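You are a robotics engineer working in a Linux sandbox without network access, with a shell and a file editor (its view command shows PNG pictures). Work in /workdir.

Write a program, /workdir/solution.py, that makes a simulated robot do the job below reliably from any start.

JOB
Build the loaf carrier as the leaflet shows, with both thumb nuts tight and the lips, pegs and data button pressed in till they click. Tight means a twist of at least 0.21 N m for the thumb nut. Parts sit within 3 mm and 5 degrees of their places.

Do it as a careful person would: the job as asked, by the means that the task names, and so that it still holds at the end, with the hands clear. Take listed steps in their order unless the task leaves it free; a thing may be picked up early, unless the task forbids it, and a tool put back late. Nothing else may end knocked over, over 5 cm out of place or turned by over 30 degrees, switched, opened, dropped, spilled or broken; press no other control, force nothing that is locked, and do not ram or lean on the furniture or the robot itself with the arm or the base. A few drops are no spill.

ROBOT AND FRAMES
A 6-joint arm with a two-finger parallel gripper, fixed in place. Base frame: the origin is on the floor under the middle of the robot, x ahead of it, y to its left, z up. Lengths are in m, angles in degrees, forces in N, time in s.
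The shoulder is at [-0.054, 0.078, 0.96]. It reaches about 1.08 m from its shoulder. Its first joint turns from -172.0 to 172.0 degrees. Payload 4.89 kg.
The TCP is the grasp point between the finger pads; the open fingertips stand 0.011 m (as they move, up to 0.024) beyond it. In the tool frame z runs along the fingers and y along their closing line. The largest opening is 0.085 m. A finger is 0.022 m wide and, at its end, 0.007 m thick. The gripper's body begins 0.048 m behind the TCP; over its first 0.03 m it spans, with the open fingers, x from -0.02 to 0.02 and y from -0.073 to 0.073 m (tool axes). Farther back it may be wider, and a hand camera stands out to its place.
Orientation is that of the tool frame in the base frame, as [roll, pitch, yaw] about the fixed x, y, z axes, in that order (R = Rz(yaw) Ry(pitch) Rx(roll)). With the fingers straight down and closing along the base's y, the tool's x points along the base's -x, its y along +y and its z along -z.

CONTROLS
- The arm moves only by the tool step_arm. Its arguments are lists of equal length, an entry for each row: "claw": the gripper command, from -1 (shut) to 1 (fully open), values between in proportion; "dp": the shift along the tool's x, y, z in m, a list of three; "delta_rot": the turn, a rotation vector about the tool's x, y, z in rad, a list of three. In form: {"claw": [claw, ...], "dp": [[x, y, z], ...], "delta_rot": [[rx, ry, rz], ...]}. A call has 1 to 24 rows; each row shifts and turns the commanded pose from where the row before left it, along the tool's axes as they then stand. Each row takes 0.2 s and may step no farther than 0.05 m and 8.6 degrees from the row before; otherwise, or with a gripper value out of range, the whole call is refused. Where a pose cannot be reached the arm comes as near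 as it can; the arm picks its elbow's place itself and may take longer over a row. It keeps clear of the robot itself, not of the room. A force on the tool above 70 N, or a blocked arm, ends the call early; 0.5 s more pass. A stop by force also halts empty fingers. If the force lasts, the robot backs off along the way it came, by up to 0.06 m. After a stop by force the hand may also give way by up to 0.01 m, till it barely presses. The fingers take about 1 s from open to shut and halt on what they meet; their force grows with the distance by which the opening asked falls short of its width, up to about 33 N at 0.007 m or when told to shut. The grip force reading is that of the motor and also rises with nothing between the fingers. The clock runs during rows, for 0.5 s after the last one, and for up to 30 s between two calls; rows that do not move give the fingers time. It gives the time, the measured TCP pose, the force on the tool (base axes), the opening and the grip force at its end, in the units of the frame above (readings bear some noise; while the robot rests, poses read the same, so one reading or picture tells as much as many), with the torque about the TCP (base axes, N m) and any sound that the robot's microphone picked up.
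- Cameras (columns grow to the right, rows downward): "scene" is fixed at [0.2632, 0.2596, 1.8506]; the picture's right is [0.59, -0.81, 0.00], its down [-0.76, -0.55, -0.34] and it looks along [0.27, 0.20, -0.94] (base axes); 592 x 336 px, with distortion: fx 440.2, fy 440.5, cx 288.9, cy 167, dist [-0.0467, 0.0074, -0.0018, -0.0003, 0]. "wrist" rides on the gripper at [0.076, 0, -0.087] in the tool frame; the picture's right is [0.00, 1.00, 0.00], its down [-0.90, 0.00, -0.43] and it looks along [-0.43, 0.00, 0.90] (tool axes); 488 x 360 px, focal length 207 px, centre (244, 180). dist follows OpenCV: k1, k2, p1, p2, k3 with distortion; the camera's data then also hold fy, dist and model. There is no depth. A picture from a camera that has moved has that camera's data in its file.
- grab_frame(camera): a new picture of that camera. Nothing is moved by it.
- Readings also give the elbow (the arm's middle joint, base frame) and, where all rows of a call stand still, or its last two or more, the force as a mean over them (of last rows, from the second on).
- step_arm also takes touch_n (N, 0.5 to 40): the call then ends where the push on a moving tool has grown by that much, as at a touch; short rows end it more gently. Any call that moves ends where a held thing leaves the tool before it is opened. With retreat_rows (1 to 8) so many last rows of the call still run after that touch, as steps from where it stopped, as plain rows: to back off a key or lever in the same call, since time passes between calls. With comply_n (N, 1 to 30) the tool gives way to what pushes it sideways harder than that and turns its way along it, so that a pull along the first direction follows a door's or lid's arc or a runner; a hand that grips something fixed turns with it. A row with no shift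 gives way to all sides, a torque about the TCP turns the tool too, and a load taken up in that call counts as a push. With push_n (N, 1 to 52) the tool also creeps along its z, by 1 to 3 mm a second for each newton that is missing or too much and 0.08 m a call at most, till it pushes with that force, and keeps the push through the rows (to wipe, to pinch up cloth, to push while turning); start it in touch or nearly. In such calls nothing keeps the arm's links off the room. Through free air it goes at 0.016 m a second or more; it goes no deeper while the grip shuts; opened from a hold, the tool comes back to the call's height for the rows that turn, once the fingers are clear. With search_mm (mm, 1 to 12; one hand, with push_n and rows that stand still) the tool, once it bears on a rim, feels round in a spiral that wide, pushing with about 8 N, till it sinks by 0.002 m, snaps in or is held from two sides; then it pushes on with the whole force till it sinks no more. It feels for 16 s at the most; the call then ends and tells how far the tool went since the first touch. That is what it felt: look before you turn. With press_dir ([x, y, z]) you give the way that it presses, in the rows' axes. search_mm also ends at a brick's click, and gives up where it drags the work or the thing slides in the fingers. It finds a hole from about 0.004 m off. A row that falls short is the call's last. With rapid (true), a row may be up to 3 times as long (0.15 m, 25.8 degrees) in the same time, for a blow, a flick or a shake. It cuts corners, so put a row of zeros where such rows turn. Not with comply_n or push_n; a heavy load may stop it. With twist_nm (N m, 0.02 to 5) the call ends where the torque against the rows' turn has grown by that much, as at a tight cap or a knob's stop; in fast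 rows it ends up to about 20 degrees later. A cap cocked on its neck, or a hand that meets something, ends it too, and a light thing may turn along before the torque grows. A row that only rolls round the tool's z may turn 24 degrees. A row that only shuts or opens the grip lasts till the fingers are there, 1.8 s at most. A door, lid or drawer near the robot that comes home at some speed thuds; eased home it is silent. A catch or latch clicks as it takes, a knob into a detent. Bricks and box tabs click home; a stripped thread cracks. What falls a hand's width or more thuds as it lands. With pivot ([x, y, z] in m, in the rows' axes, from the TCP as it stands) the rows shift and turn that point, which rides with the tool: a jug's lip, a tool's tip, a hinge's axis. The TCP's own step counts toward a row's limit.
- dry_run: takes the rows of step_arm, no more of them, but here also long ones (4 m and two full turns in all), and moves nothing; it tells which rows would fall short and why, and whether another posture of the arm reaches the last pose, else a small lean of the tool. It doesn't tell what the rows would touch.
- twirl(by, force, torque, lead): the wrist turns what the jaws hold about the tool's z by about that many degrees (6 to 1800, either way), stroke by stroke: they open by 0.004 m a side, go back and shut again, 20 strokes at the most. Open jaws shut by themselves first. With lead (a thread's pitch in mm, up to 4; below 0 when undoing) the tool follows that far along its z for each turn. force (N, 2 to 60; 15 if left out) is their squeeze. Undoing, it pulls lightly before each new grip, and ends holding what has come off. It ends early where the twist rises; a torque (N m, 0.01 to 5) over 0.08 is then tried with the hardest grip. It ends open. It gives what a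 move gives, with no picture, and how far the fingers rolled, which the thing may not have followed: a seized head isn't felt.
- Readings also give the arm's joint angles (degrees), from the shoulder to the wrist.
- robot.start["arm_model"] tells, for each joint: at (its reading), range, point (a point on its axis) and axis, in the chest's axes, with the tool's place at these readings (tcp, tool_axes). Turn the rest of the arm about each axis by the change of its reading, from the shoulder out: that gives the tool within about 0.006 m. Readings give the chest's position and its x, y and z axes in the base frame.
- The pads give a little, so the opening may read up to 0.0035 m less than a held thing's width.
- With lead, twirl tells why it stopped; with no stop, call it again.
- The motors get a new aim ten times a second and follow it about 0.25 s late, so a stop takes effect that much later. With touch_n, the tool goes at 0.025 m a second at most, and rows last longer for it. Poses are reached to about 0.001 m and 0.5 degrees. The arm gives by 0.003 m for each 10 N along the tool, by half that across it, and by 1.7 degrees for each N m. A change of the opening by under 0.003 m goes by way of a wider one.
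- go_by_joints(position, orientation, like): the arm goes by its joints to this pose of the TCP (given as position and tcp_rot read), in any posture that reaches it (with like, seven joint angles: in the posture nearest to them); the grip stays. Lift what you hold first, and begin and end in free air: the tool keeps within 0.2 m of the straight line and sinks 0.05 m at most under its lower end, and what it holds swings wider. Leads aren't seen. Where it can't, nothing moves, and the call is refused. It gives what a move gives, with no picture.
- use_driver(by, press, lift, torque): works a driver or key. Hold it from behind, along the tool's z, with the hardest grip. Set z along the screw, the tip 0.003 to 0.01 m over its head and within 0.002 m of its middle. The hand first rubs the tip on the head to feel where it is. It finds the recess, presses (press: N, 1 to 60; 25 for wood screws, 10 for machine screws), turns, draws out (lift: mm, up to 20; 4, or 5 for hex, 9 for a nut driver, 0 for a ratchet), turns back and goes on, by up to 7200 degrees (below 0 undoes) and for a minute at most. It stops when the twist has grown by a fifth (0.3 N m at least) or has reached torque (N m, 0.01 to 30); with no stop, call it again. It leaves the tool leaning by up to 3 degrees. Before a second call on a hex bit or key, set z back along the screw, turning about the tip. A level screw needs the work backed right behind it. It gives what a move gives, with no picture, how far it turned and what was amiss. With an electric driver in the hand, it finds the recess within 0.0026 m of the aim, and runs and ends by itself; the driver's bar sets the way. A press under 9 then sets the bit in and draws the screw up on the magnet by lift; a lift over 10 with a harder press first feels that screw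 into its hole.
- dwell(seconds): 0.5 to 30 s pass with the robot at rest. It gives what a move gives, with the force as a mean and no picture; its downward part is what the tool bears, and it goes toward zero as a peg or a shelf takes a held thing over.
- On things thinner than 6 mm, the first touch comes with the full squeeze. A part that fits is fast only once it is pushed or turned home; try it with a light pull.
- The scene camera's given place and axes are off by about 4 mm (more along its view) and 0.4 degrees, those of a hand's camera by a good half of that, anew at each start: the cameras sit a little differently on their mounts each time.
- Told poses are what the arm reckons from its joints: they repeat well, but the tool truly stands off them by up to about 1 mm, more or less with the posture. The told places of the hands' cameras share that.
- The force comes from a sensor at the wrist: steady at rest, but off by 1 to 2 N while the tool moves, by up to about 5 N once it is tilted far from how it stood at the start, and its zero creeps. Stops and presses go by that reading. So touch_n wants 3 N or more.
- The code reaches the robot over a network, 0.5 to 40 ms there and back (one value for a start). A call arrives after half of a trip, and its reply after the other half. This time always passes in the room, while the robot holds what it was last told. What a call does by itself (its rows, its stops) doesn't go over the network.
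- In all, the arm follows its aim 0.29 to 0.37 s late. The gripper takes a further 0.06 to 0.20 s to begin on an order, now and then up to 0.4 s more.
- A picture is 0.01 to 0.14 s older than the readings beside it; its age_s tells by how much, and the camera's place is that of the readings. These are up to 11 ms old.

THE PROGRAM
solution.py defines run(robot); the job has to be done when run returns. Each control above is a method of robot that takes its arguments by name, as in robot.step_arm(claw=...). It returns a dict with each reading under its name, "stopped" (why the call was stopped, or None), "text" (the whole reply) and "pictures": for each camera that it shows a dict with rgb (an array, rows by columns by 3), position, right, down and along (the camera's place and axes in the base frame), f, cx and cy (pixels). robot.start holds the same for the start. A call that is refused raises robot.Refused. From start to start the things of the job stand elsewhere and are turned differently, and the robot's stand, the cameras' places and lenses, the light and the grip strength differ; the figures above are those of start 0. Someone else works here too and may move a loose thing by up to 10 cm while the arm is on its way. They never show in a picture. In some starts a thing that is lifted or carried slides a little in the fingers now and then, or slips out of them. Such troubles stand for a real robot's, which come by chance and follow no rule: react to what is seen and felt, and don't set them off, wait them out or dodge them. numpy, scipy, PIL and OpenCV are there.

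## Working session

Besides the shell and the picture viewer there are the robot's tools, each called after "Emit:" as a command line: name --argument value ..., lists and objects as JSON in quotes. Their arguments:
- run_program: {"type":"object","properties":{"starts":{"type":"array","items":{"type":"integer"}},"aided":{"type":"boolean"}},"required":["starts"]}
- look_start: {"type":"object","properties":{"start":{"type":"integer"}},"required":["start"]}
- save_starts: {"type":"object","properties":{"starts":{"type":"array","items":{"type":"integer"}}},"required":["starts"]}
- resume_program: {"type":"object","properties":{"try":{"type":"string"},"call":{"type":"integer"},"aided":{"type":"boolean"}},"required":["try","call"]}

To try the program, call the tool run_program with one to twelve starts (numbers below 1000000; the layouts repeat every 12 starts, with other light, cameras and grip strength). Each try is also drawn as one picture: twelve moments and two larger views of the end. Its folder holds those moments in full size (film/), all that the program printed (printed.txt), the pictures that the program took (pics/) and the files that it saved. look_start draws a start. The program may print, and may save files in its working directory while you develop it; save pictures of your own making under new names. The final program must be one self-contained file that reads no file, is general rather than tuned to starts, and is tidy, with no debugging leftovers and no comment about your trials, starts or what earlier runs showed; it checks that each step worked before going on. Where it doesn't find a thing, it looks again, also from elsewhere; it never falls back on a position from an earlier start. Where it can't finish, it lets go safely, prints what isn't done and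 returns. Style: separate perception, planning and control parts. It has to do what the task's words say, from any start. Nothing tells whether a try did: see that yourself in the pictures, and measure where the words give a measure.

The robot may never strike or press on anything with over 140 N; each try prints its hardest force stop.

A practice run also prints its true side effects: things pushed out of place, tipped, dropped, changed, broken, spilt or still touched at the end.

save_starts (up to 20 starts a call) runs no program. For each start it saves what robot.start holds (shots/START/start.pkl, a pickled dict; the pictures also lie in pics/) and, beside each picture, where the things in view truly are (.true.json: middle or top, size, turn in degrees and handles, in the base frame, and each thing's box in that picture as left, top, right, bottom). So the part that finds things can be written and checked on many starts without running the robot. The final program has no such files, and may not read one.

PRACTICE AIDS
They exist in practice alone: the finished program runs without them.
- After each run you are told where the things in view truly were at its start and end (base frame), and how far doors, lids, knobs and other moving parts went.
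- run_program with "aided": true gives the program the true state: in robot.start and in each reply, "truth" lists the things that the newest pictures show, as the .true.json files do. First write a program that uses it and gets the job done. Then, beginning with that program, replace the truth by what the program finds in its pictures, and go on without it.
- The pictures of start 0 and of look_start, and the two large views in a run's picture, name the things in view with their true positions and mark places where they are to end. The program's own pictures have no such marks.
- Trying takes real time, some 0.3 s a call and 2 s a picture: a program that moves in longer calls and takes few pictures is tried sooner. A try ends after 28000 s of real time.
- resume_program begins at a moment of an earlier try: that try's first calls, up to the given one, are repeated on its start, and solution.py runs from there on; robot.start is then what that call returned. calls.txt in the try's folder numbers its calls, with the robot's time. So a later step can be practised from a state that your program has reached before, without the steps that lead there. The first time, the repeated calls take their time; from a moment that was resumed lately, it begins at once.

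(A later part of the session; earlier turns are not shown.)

```bash
cd /workdir && cat src/60_grasps.py src/65_strategy.py
```

```text
# ======================================================================
# Planning, part 2: how to hold a part and how to put it in its place
# ======================================================================

BACK_OFF = 0.045        # the straight way along the fingers to and from a part
PULL_OUT = 0.018        # the straight lift that frees a part from its rack
HOVER = 0.02            # height of the last look over the entry
RELEASE = 0.004         # how far each finger opens to let go
ROD_OPENING = 0.03      # the opening with which a tie rod is approached
SIGHT_SLANT = 6.0       # degrees between the fingers and the middle of the camera's free view

Hold = namedtuple('Hold', 'cost tool width lean purchase')
Pick = namedtuple('Pick', 'cost tool opening spin')
Site = namedtuple('Site', 'base goals entry')       # goals are poses on a base thing, if any
Drop = namedtuple('Drop', 'cost goal spin')
Move = namedtuple('Move', 'cost thing pick hold site')
Stroke = namedtuple('Stroke', 'thing tool shift force')     # without force, it hooks from behind


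def _holds(anchors, closings, width, bites, lean_cost, approach=-Z):
    """Tool poses in a part's frame. The pads close on an anchor and reach past it by a bite."""
    leans = [0] + [k * a for a in (7, 15, 25, 35, 45, 55, 70, 90, 120, 135, 150) for k in (1, -1)]
    holds = []
    for (anchor, cost), y, lean, bite in itertools.product(anchors, closings, leans + [180], bites):
        z = turn(y, lean) @ approach
        tcp = np.array(anchor) - z * (fingertip_z(width) - bite)
        cost += lean_cost * abs(lean) + 300 * (bites[0] - bite)
        holds.append(Hold(cost, pose(tcp, np.stack([np.cross(y, z), y, z], 1)), width,
                          angle_between(z, -Z), None))
    return holds


def _end_on(hold):
    """Tells whether the camera would look along the part's axis, and not see it slide."""
    return abs(unit(CAMERA_AT - PINCH) @ hold.tool[2, :3]) > np.cos(np.radians(25))


def _purchase(kind, hold):
    """How far in from their rims the pads bear on a part."""
    x, back = (grid((0.01, 0.001), (0.018, 0.001)) + (0, 0.018)).T
    inside, solids = np.minimum(0.011 - np.abs(x), back), SHAPES[kind].solids.moved(inverse(hold.tool))
    faces = [np.column_stack([x, 0 * x + side * (hold.width / 2 - 0.00025), fingertip_z(hold.width) - back])
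             for side in (-1, 1)]
    return min(inside[solids.distance(face) < 0].max(initial=0) for face in faces)


def _ranked(kind, holds):
    """The holds that give enough purchase, the best first."""
    rated = [(hold, _purchase(kind, hold)) for hold in holds]
    return sorted((hold._replace(cost=hold.cost + 300 * max(0.006 - purchase, 0), purchase=purchase)
                   for hold, purchase in rated if purchase > 0.0015), key=lambda hold: hold.cost)


HOLDS = {kind: _ranked(kind, holds) for kind, holds in {
    'lip': _holds([((0, y, 0.009), 100 * abs(y)) for y in (0, -0.015, 0.015, -0.03, 0.03)],
                  [X], 0.014, (0.006, 0.003, 0.0, -0.003), 0.05)
    + _holds([((0, y, 0.008), 3) for y in (-0.03, 0.03)], [Z], 0.016, (0.003, 0.0, -0.003), 0.02, -X),
    'divider': _holds([((0, 0, 0.056), 0), ((-0.024, 0, 0.05), 1), ((0.024, 0, 0.05), 1)],
                      [Y], 0.01, (0.012, 0.006), 0.02)
    + _holds([((0, 0, 0.042), 4), ((0, 0, 0.014), 5)], [X], 0.08, (0.0035, 0.0, -0.003, -0.0057), 0.02),
    'end plate': _holds([((0.009, 0, 0.096), 0), ((-0.004, 0, 0.098), 0.4), ((0.045, 0, 0.098), 1.5),
                         ((-0.046, 0, 0.056), 3), ((-0.053, 0, 0.063), 5), ((0, 0, 0.07), 4)],
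                        [Y, -Y], 0.016, (0.016, 0.011, 0.006), 0.015)
    + [h for side in (Y, -Y) for h in
       _holds([((-0.04, 0, 0.038), 5)], [Z, -Z], 0.076, (0.005, 0.002, -0.0015), 0.02, side)],
    'rod': [h for h in _holds([((0, 0, 0.098), 0), ((0, 0, 0.07), 2)], [Y], 0.012,
                              (0.014, 0.0045, 0.0005, -0.002, -0.0043), 0.05) if not _end_on(h)],
    'rail': _holds([((0, y, 0.004), 100 * abs(y)) for y in (0, -0.02, 0.02)],
                   [X], 0.04, (0.008, 0.004, 0.002), 0.1),
    'nut': _holds([((0, 0, 0.013), 0)], [Y], 0.032, (0.006, 0.003, 0.0, -0.0015, -0.003), 0.05),
    'peg': _holds([((0, 0, 0.0205), 0)], [Y], 0.02, (0.0175, 0.008, 0.004, 0.001), 0.05)
    + _holds([((0, 0, 0.0125), 3.5)], [Y], 0.02, (0.0048, 0.003, 0.0014), 0.05),
    'button': _holds([((0, 0, 0.009), 0)], [Y], 0.024, (0.006, 0.003, 0.0, -0.002), 0.05)
    + _holds([((0, 0, 0.0118), 1.5)], [Y], 0.024, (0.004,), 0.05),
}.items()}

# For mounting, the fingers point roughly the way of the push, and a part that takes a push
# sits well between the pads. An end plate jams on its tie rod unless it is held by its tall part.
MAX_LEAN = {'lip': 35, 'divider': 45, 'end plate': 55, 'rod': 55, 'rail': 15, 'nut': 0,
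            'peg': 55, 'button': 55}
MOUNTING_HOLDS = {kind: [h for h in holds if h.lean < MAX_LEAN[kind] + 0.1
                         and (kind not in SNAPS + ('rod',) or h.purchase > 0.0075)
                         and (kind != 'end plate' or h.tool[2, 3] > 0.09)]
                  for kind, holds in HOLDS.items()}


@lru_cache(maxsize=None)
def symmetries(kind):
    """The motions, in a part's frame, that leave it as it is."""
    spins = range(0, 360, 15) if kind in ROUND else (0,) if kind == 'end plate' else (0, 180)
    ends = [np.eye(4)] + [pose((0, 0, RAIL_Z), turn(X, 180))] * (kind == 'rod')
    return np.array([pose(R=turn(Z, a)) @ end for end in ends for a in spins])


def backed(tool, by=BACK_OFF):
    return shifted(tool, -by * tool[:3, 2])


def aligned(grip, hold):
    """A part's pose in the tool frame once the closing pads have squared and centred it."""
    anchor = apply(hold.tool, PINCH)
    R = rotation_between(grip[:3, :3] @ hold.tool[:3, 1], Y) @ grip[:3, :3]
    return pose(apply(grip, anchor) * (1, 0, 1) - R @ anchor, R)


def frame_of(site):
    return site.base.T if site.base else np.eye(4)


def rolls(thing):
    return thing.kind in ROUND and abs(thing.T[2, 2]) < 0.5


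def from_above(tools, sideways):
    """Tells which tool poses point downward enough, with their closing line about level."""
    return (tools[..., 2, 2] < -0.3) & (np.abs(tools[..., 2, 1]) < sideways)


class Planner:
    """Chooses grasps and places among the things as they are believed to stand."""

    def __init__(self, chain, things):
        self.chain, self.things = chain, things

    def space(self, opening, load=None, without=()):
        return Space(self.chain, [t for t in self.things if t not in without], opening, load)

    def vantage(self, space, target, distance, yaw, lean):
        """A pose from which the camera sees a target, along a line that leans toward `yaw`."""
        changes = sorted(itertools.product((0, 1, 2, 4), (0, 1, -1, 2, -2, 4, -4), (0, 1, -1, 2, 3)),
                         key=lambda c: np.abs(c).sum())
        for farther, swing, slant in changes:
            R = facing(yaw + 20 * swing, lean + 12 * slant - SIGHT_SLANT)
            sight = facing(yaw + 20 * swing, lean + 12 * slant)[:, 2]
            tool = pose(target - (distance + 0.04 * farther) * sight - R @ CAMERA_AT, R)
            if self.chain.spare(tool)[0] > 0.012 and space.clearance(tool, 0.03) >= 0.03:
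                return tool
        return None

    def _strain(self, tools, lift):
        """A cost for poses near the end of the arm's reach (infinite beyond it), and a
        small one that keeps the last joint near the middle of its range."""
        q, spare = self.chain.joints(tools)
        for by in (-BACK_OFF * tools[:, :3, 2], lift * Z):
            moved = tools.copy()
            moved[:, :3, 3] += by
            spare = np.minimum(spare, self.chain.spare(moved))
        cost = 150 * np.maximum(0.02 - spare, 0) + 0.1 * np.abs(q[:, 5])
        cost += 3 * np.maximum(np.abs(q[:, 5]) - 2.6, 0)
        return np.where(spare > LEAST_SPARE, cost, np.inf)

    @staticmethod
    def _tightness(space, tool, way):
        """A cost for little room round the hand at a pose and on its way; infinite for none."""
        if space.clearance(tool, 0.001, False) < 0.001:
            return np.inf
        least = 0.008
        for T in [shifted(tool, 0.005 * Z)] + way:
            least = space.clearance(T, least, False)
            if least < 0.0012:
                return np.inf
        return 5 * (1 - least / 0.008) ** 2

    @staticmethod
    def _blindness(space, tool, point):
        """A cost for a pose from which other things hide a point from the camera."""
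        return float(space.solids.hide(apply(tool, CAMERA_AT), np.array([point]))[0])

    def pick(self, thing, hold, bound=np.inf, skews=(0,)):
        """The best way to come at a thing for a given hold, or None."""
        spins = symmetries(thing.kind)
        spins = spins[from_above(thing.T @ spins @ hold.tool, 0.65)]
        options = [(turned(T, Z, skew, apply(T, PINCH)), skew, S)
                   for S, T in zip(spins, thing.T @ spins @ hold.tool) for skew in skews]
        if not options:
            return None
        costs = self._strain(np.array([T for T, *_ in options]), PULL_OUT)
        costs += [0.25 * abs(skew) + 0.3 * (1 + T[2, 2]) + 3 * abs(T[2, 1]) for T, skew, _ in options]
        if costs.min() >= bound:
            return None
        best, own = None, thing.solids()
        most = (FULL_OPENING - hold.width) / 2
        margins = sorted({min(m, most) for m in (0.016, 0.011, 0.008, 0.005, 0.003)}, reverse=True)
        shut = self.space(hold.width, without=[thing])
        for i in np.argsort(costs):
            tool, skew, spin = options[i]
            if costs[i] >= bound:
                break
            if any(shut.clearance(shifted(tool, h * Z), 0.001) < 0.001 for h in (0, PULL_OUT)):
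                continue
            way = [backed(tool, by) for by in (0.015, 0.03, BACK_OFF)]
            costs[i] += self._blindness(shut, way[-1], thing.middle)
            for margin in margins:
                if margin > 0.008 and not skew:
                    continue
                space = shut.opened(hold.width + 2 * margin)
                room = min(space.hand.clearance(T, own, 0.008) for T in (tool, way[0]))
                cost = costs[i] + 3 * (1 - room / 0.008) ** 2 if room > 0.002 else np.inf
                if cost < bound:
                    cost += self._tightness(space, tool, way)
                if cost < bound:
                    bound, best = cost, Pick(cost, tool, hold.width + 2 * margin, spin)
        return best

    def _drops(self, kind, grip, site):
        """The tool poses within reach that put a held part on a goal, cheapest first."""
        spins = symmetries(kind)
        tools = frame_of(site) @ np.array(site.goals)[:, None] @ spins @ inverse(grip)
        index = np.argwhere(from_above(tools, 0.2))
        tools = tools[tuple(index.T)]
        costs = self._strain(tools, site.entry + HOVER) + 0.01 * index[:, 0]
        costs += 3 * np.abs(tools[:, 2, 1])
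        return [(tools[i], Drop(costs[i], site.goals[index[i, 0]], spins[index[i, 1]]))
                for i in np.argsort(costs) if np.isfinite(costs[i])]

    def drop(self, thing, grip, width, site, bound=np.inf, slack=0.0):
        """The best way to put a thing, held with a grip, on one of a site's goals; or None.
        The hand may be short of room below it by a slack."""
        shut, best = self.space(width, without=[thing]), None
        space = shut.opened(min(width + 2 * RELEASE, FULL_OPENING))
        for tool, option in self._drops(thing.kind, grip, site):
            if option.cost >= bound:
                break
            tool = shifted(tool, slack * Z)
            if shut.clearance(tool, 0.001) >= 0.001:
                down = [shifted(tool, h * Z) for h in np.arange(site.entry + HOVER, 0.01, -0.03)]
                cost = option.cost + self._blindness(shut, down[0], (down[0] @ grip)[:3, 3])
                cost += self._tightness(space, tool, [backed(tool, 0.02), backed(tool)] + down)
                if cost < bound:
                    bound, best = cost, option._replace(cost=cost)
        return best

    def move(self, thing, site, holds=HOLDS, skews=(0,), bound=np.inf):
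        """The cheapest way to take a thing to a site, or None."""
        best = None
        for hold in holds[thing.kind] if site.goals else ():
            if hold.cost >= bound - 0.3:
                break
            grip = inverse(hold.tool)
            if id(hold) in thing.failed or not self._drops(thing.kind, grip, site):
                continue
            pick = self.pick(thing, hold, bound - hold.cost, skews)
            drop = pick and self.drop(thing, grip, hold.width, site, bound - hold.cost - pick.cost)
            if drop:
                bound = hold.cost + pick.cost + drop.cost
                best = Move(bound, thing, pick, hold, site)
        return best

    def reach_for(self, point, opening, bite, leans, without=()):
        """A pose with room round it whose fingertips reach past a point by a bite, or None."""
        space, outward = self.space(opening, without=without), heading(point - self.chain.base)
        for lean, swing in itertools.product(leans, (0, 30, -30, 60, -60, 90, -90, 135, -135)):
            R = facing(outward + swing, lean)
            tool = pose(point + (bite - fingertip_z(opening)) * R[:, 2], R)
            way = [backed(tool, by) for by in (0.015, 0.03, BACK_OFF)]
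            if self._strain(tool[None], 0)[0] < 2 and self._tightness(space, tool, way) < 1.5:
                return tool
        return None

    def stroke(self, thing, shift):
        """How the lowest edge of the shut fingertips can draw a part along: from behind if there
        is room, else by pressing on it. A part that rolls escapes a pressing edge soon."""
        way, own, space = unit(shift), thing.solids(), self.space(0.0, without=[thing])
        skin = apply(thing.T, thing.shape.skin)
        rear, low = ((thing.middle - skin) @ way).max(), skin[:, 2].min() + 0.003
        sideways = (0, 0.03, -0.03) if thing.kind == 'rod' else (0,)
        swings = sorted(np.arange(-180, 180, 20), key=lambda a: abs(wrap(a, 180)))
        for behind, lean, aside, swing in itertools.product(
                (rear + 0.011, rear + 0.004, 0.7 * rear, 0.35 * rear, 0), (10, 28, 45, -35, -55),
                sideways, swings):
            R = facing(heading(-way) + swing, lean)
            point = thing.middle - behind * way + aside * np.cross(Z, way)
            tool = pose(np.r_[point[:2], low] - R @ (0.011 * np.sign(lean), 0, fingertip_z(0.0)), R)
            if self._strain(tool[None], 0.03)[0] > 2 or space.clearance(shifted(tool, 0.03 * Z), 0.001) < 0.001:
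                continue
            rise = next(h for h in np.arange(0, 0.3, 0.0007)
                        if space.hand.clearance(shifted(tool, h * Z), own, 0.001) > 0)
            hooks, tool = behind > rear, shifted(tool, rise * Z)
            if hooks and low + rise > thing.middle[2] + 0.001:
                continue
            trail = behind + 0.0075 * abs(R[:, 1] @ way)
            by = min(2 * trail + 0.003, np.linalg.norm(shift)) * way if rolls(thing) and not hooks else shift
            by = by + hooks * (behind - rear) * way
            if space.passes(Space.line(shifted(tool, 0.025 * Z), tool) + Space.line(tool, shifted(tool, by)),
                            0.0008):
                return Stroke(thing, tool, by, 0 if hooks else 5 if rolls(thing) else 12)
        return None

    def pull(self, scene, rod, shift):
        """A pose that takes the floor by a tie rod, as low as there is room for the pull."""
        beside = self.space(ROD_OPENING, without=[scene.floor] + scene.mounted())
        for height, lean in itertools.product((0.03, 0.06, 0.134), (0, 15, 30, 45)):
            tool = self.reach_for(apply(scene.floor.T, rod + height * Z), ROD_OPENING, 0.008, [lean])
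            if tool is not None and beside.passes(Space.line(tool, shifted(tool, shift)), 0.004):
                return tool
        return None

    def over_nut(self, T, yaw=None):
        """The pose that turns a nut at T."""
        yaw = heading(T[:3, 3] - self.chain.base) if yaw is None else yaw
        return pose(apply(T, HOLDS['nut'][0].tool[:3, 3]), facing(yaw))


# ======================================================================
# Planning, part 3: what to move next, and where to
# ======================================================================

EASY = 4.0              # the cost of a move that is not worth preparing for
SKEWS = (0, 5, -5, 10, -10, 15, -15, 20, -20, 30, -30)
GYRATION = 0.044        # m^2; how the floor shares a pull between sliding and turning

Drag = namedtuple('Drag', 'rod shift poses')


def rank(thing):
    """The quarter turns that a part needs to be upright; half a turn more if it leans."""
    up = thing.T[2, :3]
    if thing.kind in ROUND:
        up = np.array([np.hypot(*up[:2]), 0, abs(up[2]) if thing.kind == 'rod' else up[2]])
    angle, turns = min((angle_between(up, way), turns) for way, turns in RESTS[thing.kind] + [(Z, 0)])
    return turns + 0.5 * (angle > 6)


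def dragged(T, point, shift, step=0.004):
    """The floor's poses while one of its points is pulled along a straight line."""
    count = int(np.linalg.norm(shift) / step) + 1
    for _ in range(count):
        side = np.cross(Z, T[:3, :3] @ point)
        spin = side @ shift / count / (GYRATION + side @ side)
        T = shifted(turned(T, Z, np.degrees(spin)), shift / count - spin * side)
        yield T


class Strategy:
    """Decides on the next move."""

    def __init__(self, planner, scene):
        self.planner, self.scene, self.chain = planner, scene, planner.chain

    @staticmethod
    def carrier(scene, kind):
        return Site(scene.floor, scene.free_places(kind), ENTRY[kind])

    def toward_carrier(self, kind):
        """A move that mounts a part of a kind or prepares for that; None if there is none."""
        site, hard = self.carrier(self.scene, kind), []
        things = sorted(self.scene.loose(kind), key=lambda t: (len(t.failed), rank(t), self._far(t.p)))
        for thing in self.scene.loose(*PLACES):
            if inside_rim(self.scene.floor, thing.middle[:2]) > -0.003 and thing.middle[2] > LOW:
                move = thing.kind == kind and self._mounting(thing, site) or self.parking(thing)
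                if move:
                    return move
        for thing in things:
            move = self._mounting(thing, site)
            if move and move.cost < EASY:
                return move
            hard += [move] if move else []
        best = min(hard, key=lambda m: m.cost, default=None)
        if best and best.cost < 1.5 * EASY:
            return best
        in_the_way = (other for thing in things for other in self.burdens(thing) or self.neighbours(thing))
        rightings = (self.parking(thing, upright=True) for thing in things if rank(thing))
        moves = itertools.chain(map(self.parking, in_the_way), rightings, [best], map(self.parking, things))
        return next(filter(None, moves), None)

    def _mounting(self, thing, site):
        if self.burdens(thing) or (thing.kind == 'nut' and rank(thing)):
            return None
        return self.planner.move(thing, site, MOUNTING_HOLDS)

    def _far(self, point):
        return np.linalg.norm((point - self.chain.base)[:2])

    def _small(self, without):
        return [t for t in self.scene.loose('lip', 'rod', *STUBBY) if t is not without]

    def burdens(self, thing):
        """The small parts that lie on a thing."""
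        lifted = Thing(thing.kind, shifted(thing.T, 0.006 * Z))
        return [t for t in self._small(thing) if t.middle[2] > thing.middle[2]
                and overlap(t, [lifted]) > overlap(t, [thing]) + 0.0015]

    def neighbours(self, thing):
        """The small parts so near a thing that they may be in the fingers' way."""
        return [t for t in self._small(thing) if t.kind != 'rod'
                and thing.solids().distance(apply(t.T, t.shape.skin)).min() < 0.025]

    # ---- setting parts aside --------------------------------------------

    def parking(self, thing, upright=False):
        """A move to a place where a part is easier to take, or None."""
        sites = self.parking_sites(thing, 0 if upright else int(np.ceil(rank(thing))))
        for skews, site in itertools.product([(0,)] + [SKEWS] * (not upright), sites):
            move = self.planner.move(thing, site, skews=skews)
            if move:
                return move
        return None

    def parking_sites(self, thing, most_turns=2):
        """Empty slots of its rack, then free spots of the bench; the more upright the sooner."""
        rack, slots = self.scene.free_slots(thing.kind)
        near = [T for T in slots if self._far(apply(rack.T, T[:3, 3])) < max(0.88, self._far(thing.p) - 0.09)]
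        sites = [Site(rack, near, min(ENTRY[thing.kind], 0.012))] if near else []
        spots = self.free_spots(thing)
        for turns in range(most_turns + 1):
            ups = [up for up, r in RESTS[thing.kind] if r == turns]
            goals = [resting(thing.kind, up, spot, yaw) for spot in spots for up in ups
                     for yaw in ((0,) if is_upright_round(thing.kind, up) else range(0, 360, 45))]
            if turns:
                goals = list(itertools.islice((T for T in goals if self._can_right(thing, T)), 8))
            sites += [Site(None, goals, 0.0)] if goals else []
        return sites

    def _can_right(self, thing, T):
        """Tells whether a part that rests at T can be taken with the lean for a quarter turn."""
        there = Thing(thing.kind, T)
        planner = Planner(self.chain, [t for t in self.scene.things if t is not thing])
        holds = [h for h in HOLDS[thing.kind] if abs(h.lean - 45) < 1 or rank(there) > 1]
        return any(planner.pick(there, hold, EASY) for hold in holds[:40])

    def free_spots(self, thing, least=0.02):
        """Spots of the bench within easy reach that have room round them now and later."""
        scene = self.scene
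        size = np.linalg.norm(thing.shape.skin - thing.shape.middle, axis=1).max()
        points = scene.bench.mean(axis=0)[0] + grid((0.6, 0.02), (1.0, 0.02))
        reach = np.linalg.norm(points - self.chain.base[:2], axis=1)
        edge = np.array([within(scene.bench, p) for p in points])
        usable = (reach > 0.36) & (reach < 0.78) & (edge > size + 0.035)
        points, edge = points[usable], edge[usable]
        solids = Solids.join([t.solids() for t in scene.things if t is not thing] + [self.swept()])
        room = np.min([solids.distance(np.column_stack([points, np.full(len(points), z)]))
                       for z in (LOW, LOW + 0.05)], axis=0) - size
        merit = (np.minimum(room, 0.07) + 0.3 * np.minimum(edge, 0.25)
                 - 0.04 * np.linalg.norm(points - thing.middle[:2], axis=1))
        spots = []
        for i in np.argsort(-merit):
            if room[i] > least and len(spots) < 4 and all(np.linalg.norm(points[i] - s) > 0.06
                                                          for s in spots):
                spots.append(points[i])
        return spots

    def emptiest_spot(self, thing):
        return next(iter(self.free_spots(thing, -1.0)), thing.middle[:2])

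    # ---- parts that cannot be taken where they lie ------------------------

    def stroke(self, thing):
        """How to draw a part into the open, or None. Now and then it is the second best way."""
        strokes = (self.planner.stroke(thing, shift) for shift in self._shifts_to_open(thing))
        found = list(itertools.islice(filter(None, strokes), 2 if thing.strokes % 4 == 3 else 1))
        return found[-1] if found else None

    def _shifts_to_open(self, thing):
        """Shifts that give a part more room or bring it nearer, the best first."""
        skin = apply(thing.T, thing.shape.skin)
        solids = Solids.join(t.solids() for t in self.scene.things if t is not thing)
        walls = solids.subset(solids.tops() > skin[:, 2].min() + 0.004).near(thing.middle, 0.35)
        least, options = min(walls.distance(skin).min(), 0.002) - 0.0015, []

        def merit(shift):
            point = thing.middle + shift
            return (min(walls.distance(skin + shift).min(), 0.04) - 0.5 * max(self._far(point) - 0.75, 0)
                    - 2 * max(0.08 - within(self.scene.bench, point), 0) - 0.05 * np.linalg.norm(shift))

        for angle in (90, 270) if rolls(thing) else range(0, 360, 30):
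            way = turn(Z, heading(thing.T[:3, 2]) + angle) @ X
            free = list(itertools.takewhile(lambda shift: walls.distance(skin + shift).min() > least,
                                            np.arange(0.005, 0.09, 0.005)[:, None] * way))
            options += [max(free[2:], key=merit)] if free[2:] else []
        gains = [shift for shift in options if merit(shift) > merit(np.zeros(3))]
        return sorted(gains or options, key=merit, reverse=True)

    # ---- looking ahead --------------------------------------------------

    def _upright_reach(self, point):
        return self.chain.spare(pose(point, facing(heading(point - self.chain.base))))[0]

    def _nut_reach(self, floor):
        """The reach to spare for turning each nut from straight above."""
        return [self._upright_reach(apply(floor, np.add(p, (0, 0, 0.03 + BACK_OFF)))) for p in PLACES['nut']]

    def drag(self):
        """How to pull the floor by a tie rod till both are within reach; None if they are."""
        floor = self.scene.floor
        now = self._nut_reach(floor.T)
        if min(now) > 0.006:
            return None
        rod = np.array(PLACES['nut'][np.argmin(now)]) * (1, 1, 0)
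        fixed = Solids.join(t.solids() for t in self.scene.loose(*FIXTURES[1:], 'rest'))
        rim = floor.shape.solids.subset([0]).skin(0.01)
        wanted = min(0.006, fixed.distance(apply(floor.T, rim)).min() - 0.001)
        best, least = None, np.inf
        for angle in range(100, 261, 10):
            way, poses = floor.T[:3, :3] @ turn(Z, angle) @ X, []
            for T in dragged(floor.T, rod, 0.14 * way):
                if fixed.distance(apply(T, rim)).min() < wanted:
                    break
                poses.append(T)
                shift, spin = gap(floor.T, T)
                cost = shift + 0.002 * spin + 20 * max(0.013 - min(self._nut_reach(T)), 0)
                if cost < least:
                    best, least = Drag(rod, apply(T, rod) - apply(floor.T, rod), list(poses)), cost
        return best

    def swept(self):
        """The room that the floor takes up on its way to where it is to end."""
        drag, plate = self.drag(), SHAPES['floor'].solids.subset([0])
        return Solids.join(plate.moved(T) for T in (drag.poses if drag else ()))

    def in_floors_way(self):
        swept = self.swept()
        return [t for t in self._small(None) if t.p[2] < LOW - 0.002
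                and swept.distance(apply(t.T, t.shape.skin)).min() < 0.012]

    def shut_in_later(self, thing):
        """Tells whether a nut, peg or button will be hard to mount once the fence stands."""
        kinds = ('lip', 'divider', 'end plate', 'rod', 'rail')
        later = Scene([t for t in self.scene.things if t.kind not in kinds and t.place is None])
        for kind in kinds:
            later.things += [Thing(kind, self.scene.floor.T @ pose(p)) for p in PLACES[kind]]
        planner, site = Planner(self.chain, later.things), self.carrier(later, thing.kind)
        if rank(thing) and thing.kind == 'nut':
            site = Site(None, [resting('nut', Z, spot) for spot in self.free_spots(thing)], 0.0)
            return planner.move(thing, site, bound=2 * EASY) is None
        return planner.move(thing, site, MOUNTING_HOLDS, bound=1.5 * EASY) is None
```

```bash
cd /workdir && cat src/20_parts.py | sed -n 1,249p; cat src/70_arm.py
```

```text
# ======================================================================
# Parts: their shapes and their places on the carrier floor
# ======================================================================
# The floor's frame lies in the middle of its top face, x toward the fence, z up.

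BENCH_Z = 0.74
PLATE = 0.016                       # thickness of the floor and of the racks
REST_HEIGHT = 0.012
FENCE_X, LIP_X, SLOT_X, DOWEL_X = 0.046, -0.057, -0.004, -0.044
END_Y, SLOT_Y, LIP_Y, PIN_Y = 0.196, 0.064, 0.128, 0.034
ROD_YS = (0.16, 0.096, 0.032, -0.032, -0.096, -0.16)
RAIL_Z, RAIL_TOP, TIE_TOP = 0.116, 0.124, 0.141
PIN_HEIGHT, DOWEL_HEIGHT, TIP_LENGTH, STUB = 0.011, 0.016, 0.011, 0.007
NUT_BOSS, NUT_HEIGHT, ROD_RADIUS = 0.007, 0.019, 0.006
PITCH = 1.25                        # mm


def floor_shape():
    s = Shape().box((-0.066, -0.204, -PLATE), (0.066, 0.204, 0), 0.006)
    for y in ROD_YS:
        s.hole(FENCE_X, y, 0, 0.0042)
    for side in (-1, 1):
        s.loop([(SLOT_X + a * 0.0254, side * SLOT_Y + b * 0.0054, 0)
                for a, b in ((-1, -1), (1, -1), (1, 1), (-1, 1))])
        s.cylinder(FENCE_X, side * END_Y, 0, TIE_TOP, 0.004, rims=(False, True))
        s.cylinder(DOWEL_X, side * END_Y, 0, DOWEL_HEIGHT, 0.003, rims=(False, True))
        for y in (-LIP_Y, 0, LIP_Y):
            s.cylinder(LIP_X, y + side * PIN_Y, 0, PIN_HEIGHT, 0.0025, rims=(False, False))
    return s


def lip_shape():
    s = Shape().box((-0.007, -0.048, 0), (0.007, 0.048, 0.016))
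    for y, z in itertools.product((-PIN_Y, PIN_Y), (0, 0.016)):
        s.hole(0, y, z, 0.0027)
    return s


def divider_shape():
    half = [(0.025, -0.011), (0.025, 0), (0.04, 0), (0.04, 0.062), (0.028, 0.074)]
    corners = half + [(-x, z) for x, z in reversed(half)]
    s = Shape().prism([(x, -0.005, z) for x, z in corners], (0, 0.01, 0))
    s.block((-0.04, -0.005, 0), (0.04, 0.005, 0.062))
    s.block((-0.028, -0.005, -0.0), (0.028, 0.005, 0.074))
    s.block((-0.025, -0.005, -0.011), (0.025, 0.005, 0.001))
    for side in (-1, 1):
        s.solid(pose((side * 0.028, 0, 0.062), turn(Y, 45)), (0.00848, 0.005, 0.00848))
    return s


def end_plate_shape():
    corners = [(-0.066, 0), (0.066, 0), (0.066, 0.116), (-0.022, 0.116), (-0.022, 0.076),
               (-0.066, 0.076)]
    s = Shape().prism([(x, -0.008, z) for x, z in corners], (0, 0.016, 0))
    s.block((-0.066, -0.008, 0), (0.066, 0.008, 0.076))
    s.block((-0.022, -0.008, 0), (0.066, 0.008, 0.116))
    for z in (0, 0.116):
        s.hole(FENCE_X, 0, z, 0.0044)
    for z in (0, 0.076):
        s.hole(DOWEL_X, 0, z, 0.0034)
    return s


def rod_shape():
    s = Shape().cylinder(0, 0, 0, RAIL_Z, ROD_RADIUS)
    s.cylinder(0, 0, RAIL_Z, RAIL_Z + 0.007, 0.004, rims=(True, False))
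    s.cylinder(0, 0, -0.007, 0, 0.004, rims=(False, True))
    for z in (-TIP_LENGTH, RAIL_Z + TIP_LENGTH):
        s.circle(0, 0, z, 0.002)
    return s.solid(pose((0, 0, RAIL_Z / 2)), (0.002, 0.002, RAIL_Z / 2 + TIP_LENGTH), True)


def rail_shape():
    s = Shape().box((-0.02, -0.204, 0), (0.02, 0.204, 0.008), 0.006)
    holes = [(y, 0.00465) for y in ROD_YS + (-END_Y, END_Y)]
    for y, r in holes + [(-SLOT_Y, 0.00415), (SLOT_Y, 0.00415), (0, 0.00565)]:
        s.hole(0, y, 0.008, r)
    return s


def nut_shape():
    s = Shape().cylinder(0, 0, NUT_BOSS, NUT_HEIGHT, 0.0158)
    s.cylinder(0, 0, 0, NUT_BOSS + 0.001, 0.008, rims=(True, False))
    return s.hole(0, 0, NUT_HEIGHT, 0.0039).hole(0, 0, 0, 0.0039)


def peg_shape():
    s = Shape().cylinder(0, 0, -STUB, 0.001, 0.003, rims=(False, False))
    s.cylinder(0, 0, 0, 0.004, 0.01).cylinder(0, 0, 0.003, 0.015, 0.0064, rims=(False, False))
    s.cylinder(0, 0, 0.014, 0.025, 0.01).circle(0, 0, 0.028, 0.007)
    return s.solid(pose((0, 0, 0.0265)), (0.007, 0.007, 0.0015), True)


def button_shape():
    s = Shape().cylinder(0, 0, -STUB, 0.001, 0.0045, rims=(False, False))
    s.cylinder(0, 0, 0, 0.0143, 0.012).circle(0, 0, 0.016, 0.0105)
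    return s.solid(pose((0, 0, 0.015)), (0.0105, 0.0105, 0.001), True)


def plate_rack_shape():
    return Shape().box((-0.152, -0.075, -PLATE), (0.152, 0.075, 0), 0.006)


def rod_rack_shape():
    s = Shape().box((-0.13, -0.082, -PLATE), (0.13, 0.082, 0), 0.006)
    return s.hole(-0.03, -0.058, 0, 0.0042).hole(-0.03, 0, 0, 0.0057).hole(-0.03, 0.058, 0, 0.0042)


def rest_shape():
    s = Shape().block((-0.006, -0.125, -0.012), (0.006, 0.125, -0.004))
    for y in (-0.128, 0.128):
        s.box((-0.031, y - 0.005, -0.012), (0.031, y + 0.005, 0))
    return s


def leaflet_shape():
    """The leaflet leans back on a stand; the frame lies in the middle of its lower edge."""
    lean = turn(Y, 30)
    s = Shape().loop([lean @ (0, y, z) for y, z in
                      ((-0.21, 0), (0.21, 0), (0.21, 0.304), (-0.21, 0.304))], 0.01)
    s.solid(pose(lean @ (0.003, 0, 0.152), lean), (0.003, 0.214, 0.152))
    return s.block((0.008, -0.216, 0), (0.19, 0.216, 0.005))


SHAPES = {'floor': floor_shape(), 'lip': lip_shape(), 'divider': divider_shape(),
          'end plate': end_plate_shape(), 'rod': rod_shape(), 'rail': rail_shape(),
          'nut': nut_shape(), 'peg': peg_shape(), 'button': button_shape(),
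          'plate rack': plate_rack_shape(), 'rod rack': rod_rack_shape(),
          'rest': rest_shape(), 'leaflet': leaflet_shape()}

BENCH = Shape().block((-1, -2, BENCH_Z - 0.5), (2, 2, BENCH_Z)).solids

STOCK = {'plate rack': [(kind, (x, y, z)) for kind, x, z in
                        (('divider', -0.096, 0), ('end plate', 0.074, -0.012)) for y in (-0.04, 0.04)],
         'rod rack': [('rod', (x, y, 0)) for x in (0.045, 0.105) for y in (-0.058, 0, 0.058)]}
SLOTS = {'plate rack': STOCK['plate rack'] + [('end plate', (-0.078, 0, 0))],
         'rod rack': STOCK['rod rack'] + [('peg', (-0.03, -0.058, 0)), ('peg', (-0.03, 0.058, 0)),
                                          ('button', (-0.03, 0, 0))]}


def mouths(slots):
    """Thin solids over the slots that some parts stand in."""
    halves = [(0.028 if kind == 'divider' else 0.069, 0.011, 0.001) for kind, _ in slots]
    return Solids([pose((x, y, 0)) for _, (x, y, _) in slots], halves, [False] * len(slots))


SLOT_MOUTHS = {'floor': mouths([('divider', (SLOT_X, y, 0)) for y in (SLOT_Y, -SLOT_Y)]),
               'plate rack': mouths(STOCK['plate rack'])}

PLACES = {'lip': [(LIP_X, y, 0) for y in (LIP_Y, 0, -LIP_Y)],
          'divider': [(SLOT_X, y, 0) for y in (SLOT_Y, -SLOT_Y)],
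          'end plate': [(0, y, 0) for y in (END_Y, -END_Y)],
          'rod': [(FENCE_X, y, 0) for y in ROD_YS],
          'rail': [(FENCE_X, 0, RAIL_Z)],
          'nut': [(FENCE_X, y, RAIL_TOP) for y in (END_Y, -END_Y)],
          'button': [(FENCE_X, 0, RAIL_TOP)],
          'peg': [(FENCE_X, y, RAIL_TOP) for y in (SLOT_Y, -SLOT_Y)]}

# The height above its place at which a part first meets what it goes into or over.
ENTRY = {'lip': PIN_HEIGHT, 'divider': 0.011, 'end plate': TIE_TOP, 'rod': TIP_LENGTH,
         'rail': TIE_TOP - RAIL_Z, 'nut': TIE_TOP - RAIL_TOP, 'peg': STUB, 'button': STUB}

STUBBY = ('nut', 'peg', 'button')
ROUND = ('rod',) + STUBBY
SNAPS = ('lip', 'peg', 'button')

# The ways in which a part can rest, as the upward direction in its own frame. They are
# ranked by the number of quarter turns in the hand that it takes to set the part upright.
RESTS = {'lip': [(Z, 0), (Y, 1), (-Y, 1), (X, 2)],
         'divider': [(Z, 0), (Y, 1)],
         'end plate': [(Z, 0), (-X, 1), (Y, 2), (-Y, 2)],
         'rod': [(X, 1)],
         'rail': [(Z, 0)],
         'nut': [(Z, 0), (X, 1), (-X, 1), (-Z, 2)],
         'peg': [(Z, 0), (X, 1), (-X, 1), (-Z, 2)],
         'button': [(Z, 0), (X, 1), (-X, 1), (-Z, 2)]}


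def resting(kind, up, point, yaw=0.0, level=BENCH_Z):
    """The pose of a part that rests on a level, with its middle over a point."""
    shape, R = SHAPES[kind], turn(Z, yaw) @ rotation_between(up, Z)
    middle = R @ shape.middle
    return pose((point[0] - middle[0], point[1] - middle[1], level - shape.extent(R)[0][2]), R)


# ---- the hand, in the tool frame --------------------------------------

FULL_OPENING = 0.085
CAMERA_AT = np.array([0.076, 0, -0.087])


def fingertip_z(opening):
    """How far the fingertips stand beyond the TCP; the linkage swings them on an arc."""
    return 0.011 + np.sqrt(0.0575 ** 2 - (opening / 2 - 0.0057) ** 2) - 0.044


def _bar(shape, a, b, half_x, half_thickness):
    """A flat link between two (y, z) points."""
    a, b = np.array((0, *a)), np.array((0, *b))
    along = unit(b - a)
    shape.solid(pose((a + b) / 2, np.stack([X, np.cross(along, X), along], 1)),
                (half_x, half_thickness, np.linalg.norm(b - a) / 2))


@lru_cache(maxsize=64)
def finger_solids(opening):
    s, tip, y = Shape(), fingertip_z(opening), opening / 2
    shut = 1 - opening / FULL_OPENING
    crank = (0.063 - 0.005 * shut ** 2, -0.088 + 0.024 * shut)
    for k in (-1, 1):
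        s.block((-0.011, k * y, tip - 0.0375), (0.011, k * (y + 0.0075), tip))
        s.block((-0.008, k * (y + 0.004), tip - 0.045), (0.008, k * (y + 0.0135), tip - 0.007))
        s.block((-0.014, k * (y + 0.002), tip - 0.055), (0.014, k * (y + 0.031), tip - 0.04))
        _bar(s, (k * 0.013, -0.077), (k * (y + 0.008), tip - 0.044), 0.02, 0.007)
        _bar(s, (k * crank[0], crank[1] - 0.004), (k * (y + 0.025), tip - 0.045), 0.014, 0.007)
        _bar(s, (k * 0.03, -0.083), (k * crank[0], crank[1]), 0.014, 0.008)
    return s.solids


def pads_shape():
    """The edges of the fully open pads that the hand's camera sees."""
    s = Shape()
    for k in (-1, 1):
        face, inner, outer = k * 0.0427, k * 0.044, k * 0.04923
        s.line((0.011, inner, -0.0265), (0.011, inner, 0.007), 0.005)
        s.line((0.011, outer, -0.0265), (0.011, outer, -0.003), 0.005)
        s.line((0.011, inner, -0.0265), (0.011, outer, -0.0265), 0.002)
        s.line((-0.011, face, -0.0265), (-0.011, face, 0.007), 0.005)
        s.line((-0.008, face, 0.011), (0.008, face, 0.011), 0.004)
    return s


def palm_solids():
    s = Shape().solid(pose((0, 0, -0.125)), (0.038, 0.038, 0.03), True)
    s.block((-0.031, -0.042, -0.1), (0.031, 0.042, -0.07))
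    s.block((-0.02, -0.028, -0.075), (0.02, 0.028, -0.047))
    s.block((-0.057, -0.022, -0.13), (-0.025, 0.022, -0.084))
    return s.solids


def camera_solids():
    R = turn(Y, -25.5)
    s = Shape().solid(pose((0.0825, 0, -0.1), R), (0.015, 0.022, 0.015))
    return s.solid(pose((0.058, 0, -0.114), R), (0.025, 0.012, 0.005)).solids


PADS, PALM, CAMERA_BODY = pads_shape(), palm_solids(), camera_solids()


# ======================================================================
# Control, part 1: the arm
# ======================================================================

class Trouble(Exception):
    """A step has not gone as planned; `where` is a point that is worth another look."""

    def __init__(self, what, where=None):
        super().__init__(what)
        self.where = where


class Impasse(Exception):
    """The job cannot be finished."""


class Arm:
    """Turns poses into rows, and keeps track of the pose that the arm has been told."""

    def __init__(self, robot):
        self.robot = robot
        self.heard = ''
        self.held = None            # the width of what the fingers should be holding
        self._read(robot.start)
        self.aim = self.tool
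        self.order_opening(self.opening)

    def order_opening(self, opening):
        """Sets the opening that goes with the next rows."""
        self.claw = float(np.clip(2 * opening / FULL_OPENING - 1, -1, 1))

    def _read(self, reply):
        R = Rotation.from_euler('xyz', reply['tcp_rot'], degrees=True).as_matrix()
        self.tool = pose(reply['position'], R)
        self.force, self.torque = np.array(reply['force']), np.array(reply['torque'])
        self.opening = reply['width']
        self.heard += f" {reply.get('heard', '')}"
        return reply.get('stopped') or ('out of reach' if 'out of reach' in reply['text'] else None)

    def _rows(self, poses):
        steps = np.array([difference(a, b) for a, b in zip([self.aim] + poses, poses)])
        return {'claw': [self.claw] * len(poses), 'dp': steps[:, :3].tolist(),
                'delta_rot': steps[:, 3:].tolist()}

    def _thinned(self, path, stride):
        """As few poses of a dense path as the rows allow, with a gentle start and end."""
        rows, last = [], self.aim
        for i, T in enumerate(path):
            to_go = gap(T, path[-1])[0]
            limit = min(stride, 0.012 * (len(rows) + 1), 0.012 + 0.5 * to_go)
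            ahead = gap(last, path[i + 1]) if i + 1 < len(path) else (np.inf, np.inf)
            if ahead[0] > limit or ahead[1] > 8.4:
                rows.append(T)
                last = T
        return rows

    def run(self, poses, **options):
        """Runs one row per pose. Returns why the arm stopped early, or None."""
        for i in range(0, len(poses), 24):
            chunk = poses[i:i + 24]
            stop = self._read(self.robot.step_arm(**self._rows(chunk), **options))
            if stop and "on the row's line" in stop:
                way = chunk[-1][:3, 3] - self.aim[:3, 3]
                share = (self.tool[:3, 3] - self.aim[:3, 3]) @ way / max(way @ way, 1e-8)
                self.aim = blend(self.aim, chunk[-1], share)
            else:
                self.aim = self.tool if stop or 'push_n' in options else chunk[-1]
            if self.held and self.opening < self.held - 0.003:
                raise Trouble('a part has slipped in the fingers', self.tool[:3, 3])
            if stop:
                return stop
        return None

    def follow(self, path):
        rows = self._thinned(path, 0.045)
        return self.run(rows + rows[-1:] * 2)

    def straight(self, goal, step=0.01, rest=0, **options):
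        distance, angle = gap(self.aim, goal)
        count = int(max(distance / step, angle / 8)) + 1
        rows = [blend(self.aim, goal, s) for s in np.linspace(0, 1, count + 1)[1:]]
        return self.run(rows + rows[-1:] * rest, **options)

    def level_with(self, z):
        return shifted(self.aim, (z - self.aim[2, 3]) * Z)

    def resync(self):
        """At rest in free air the tool stands where it has been told to."""
        distance, angle = gap(self.aim, self.tool)
        if distance > 0.002 or angle > 1.0:
            self.aim = self.tool

    def settle(self, goal):
        """Goes to a pose close by and corrects the aim once, as the joints stick a little."""
        self.straight(goal, rest=1)
        distance, angle = gap(self.tool, goal)
        if distance > 0.0005 or angle > 0.25:
            self.straight(nudged(self.aim, 0.8 * difference(self.tool, goal)), rest=1)

    def search(self):
        """Feels round in a spiral, pushing straight down, till the held part sinks."""
        self.run([self.aim] * 2, push_n=3, search_mm=4, press_dir=(-self.aim[2, :3]).tolist())

    def set_opening(self, opening):
        self.held = None
        self.order_opening(opening)
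        self.run([self.aim])

    def twirl(self, degrees, torque):
        """Turns a nut. Tells whether the twist has risen to the torque."""
        stop = self._read(self.robot.twirl(by=degrees, lead=PITCH * np.sign(degrees), torque=torque))
        self.aim = self.tool
        self.order_opening(self.opening)
        return bool(stop) and 'rose to the torque' in stop
```

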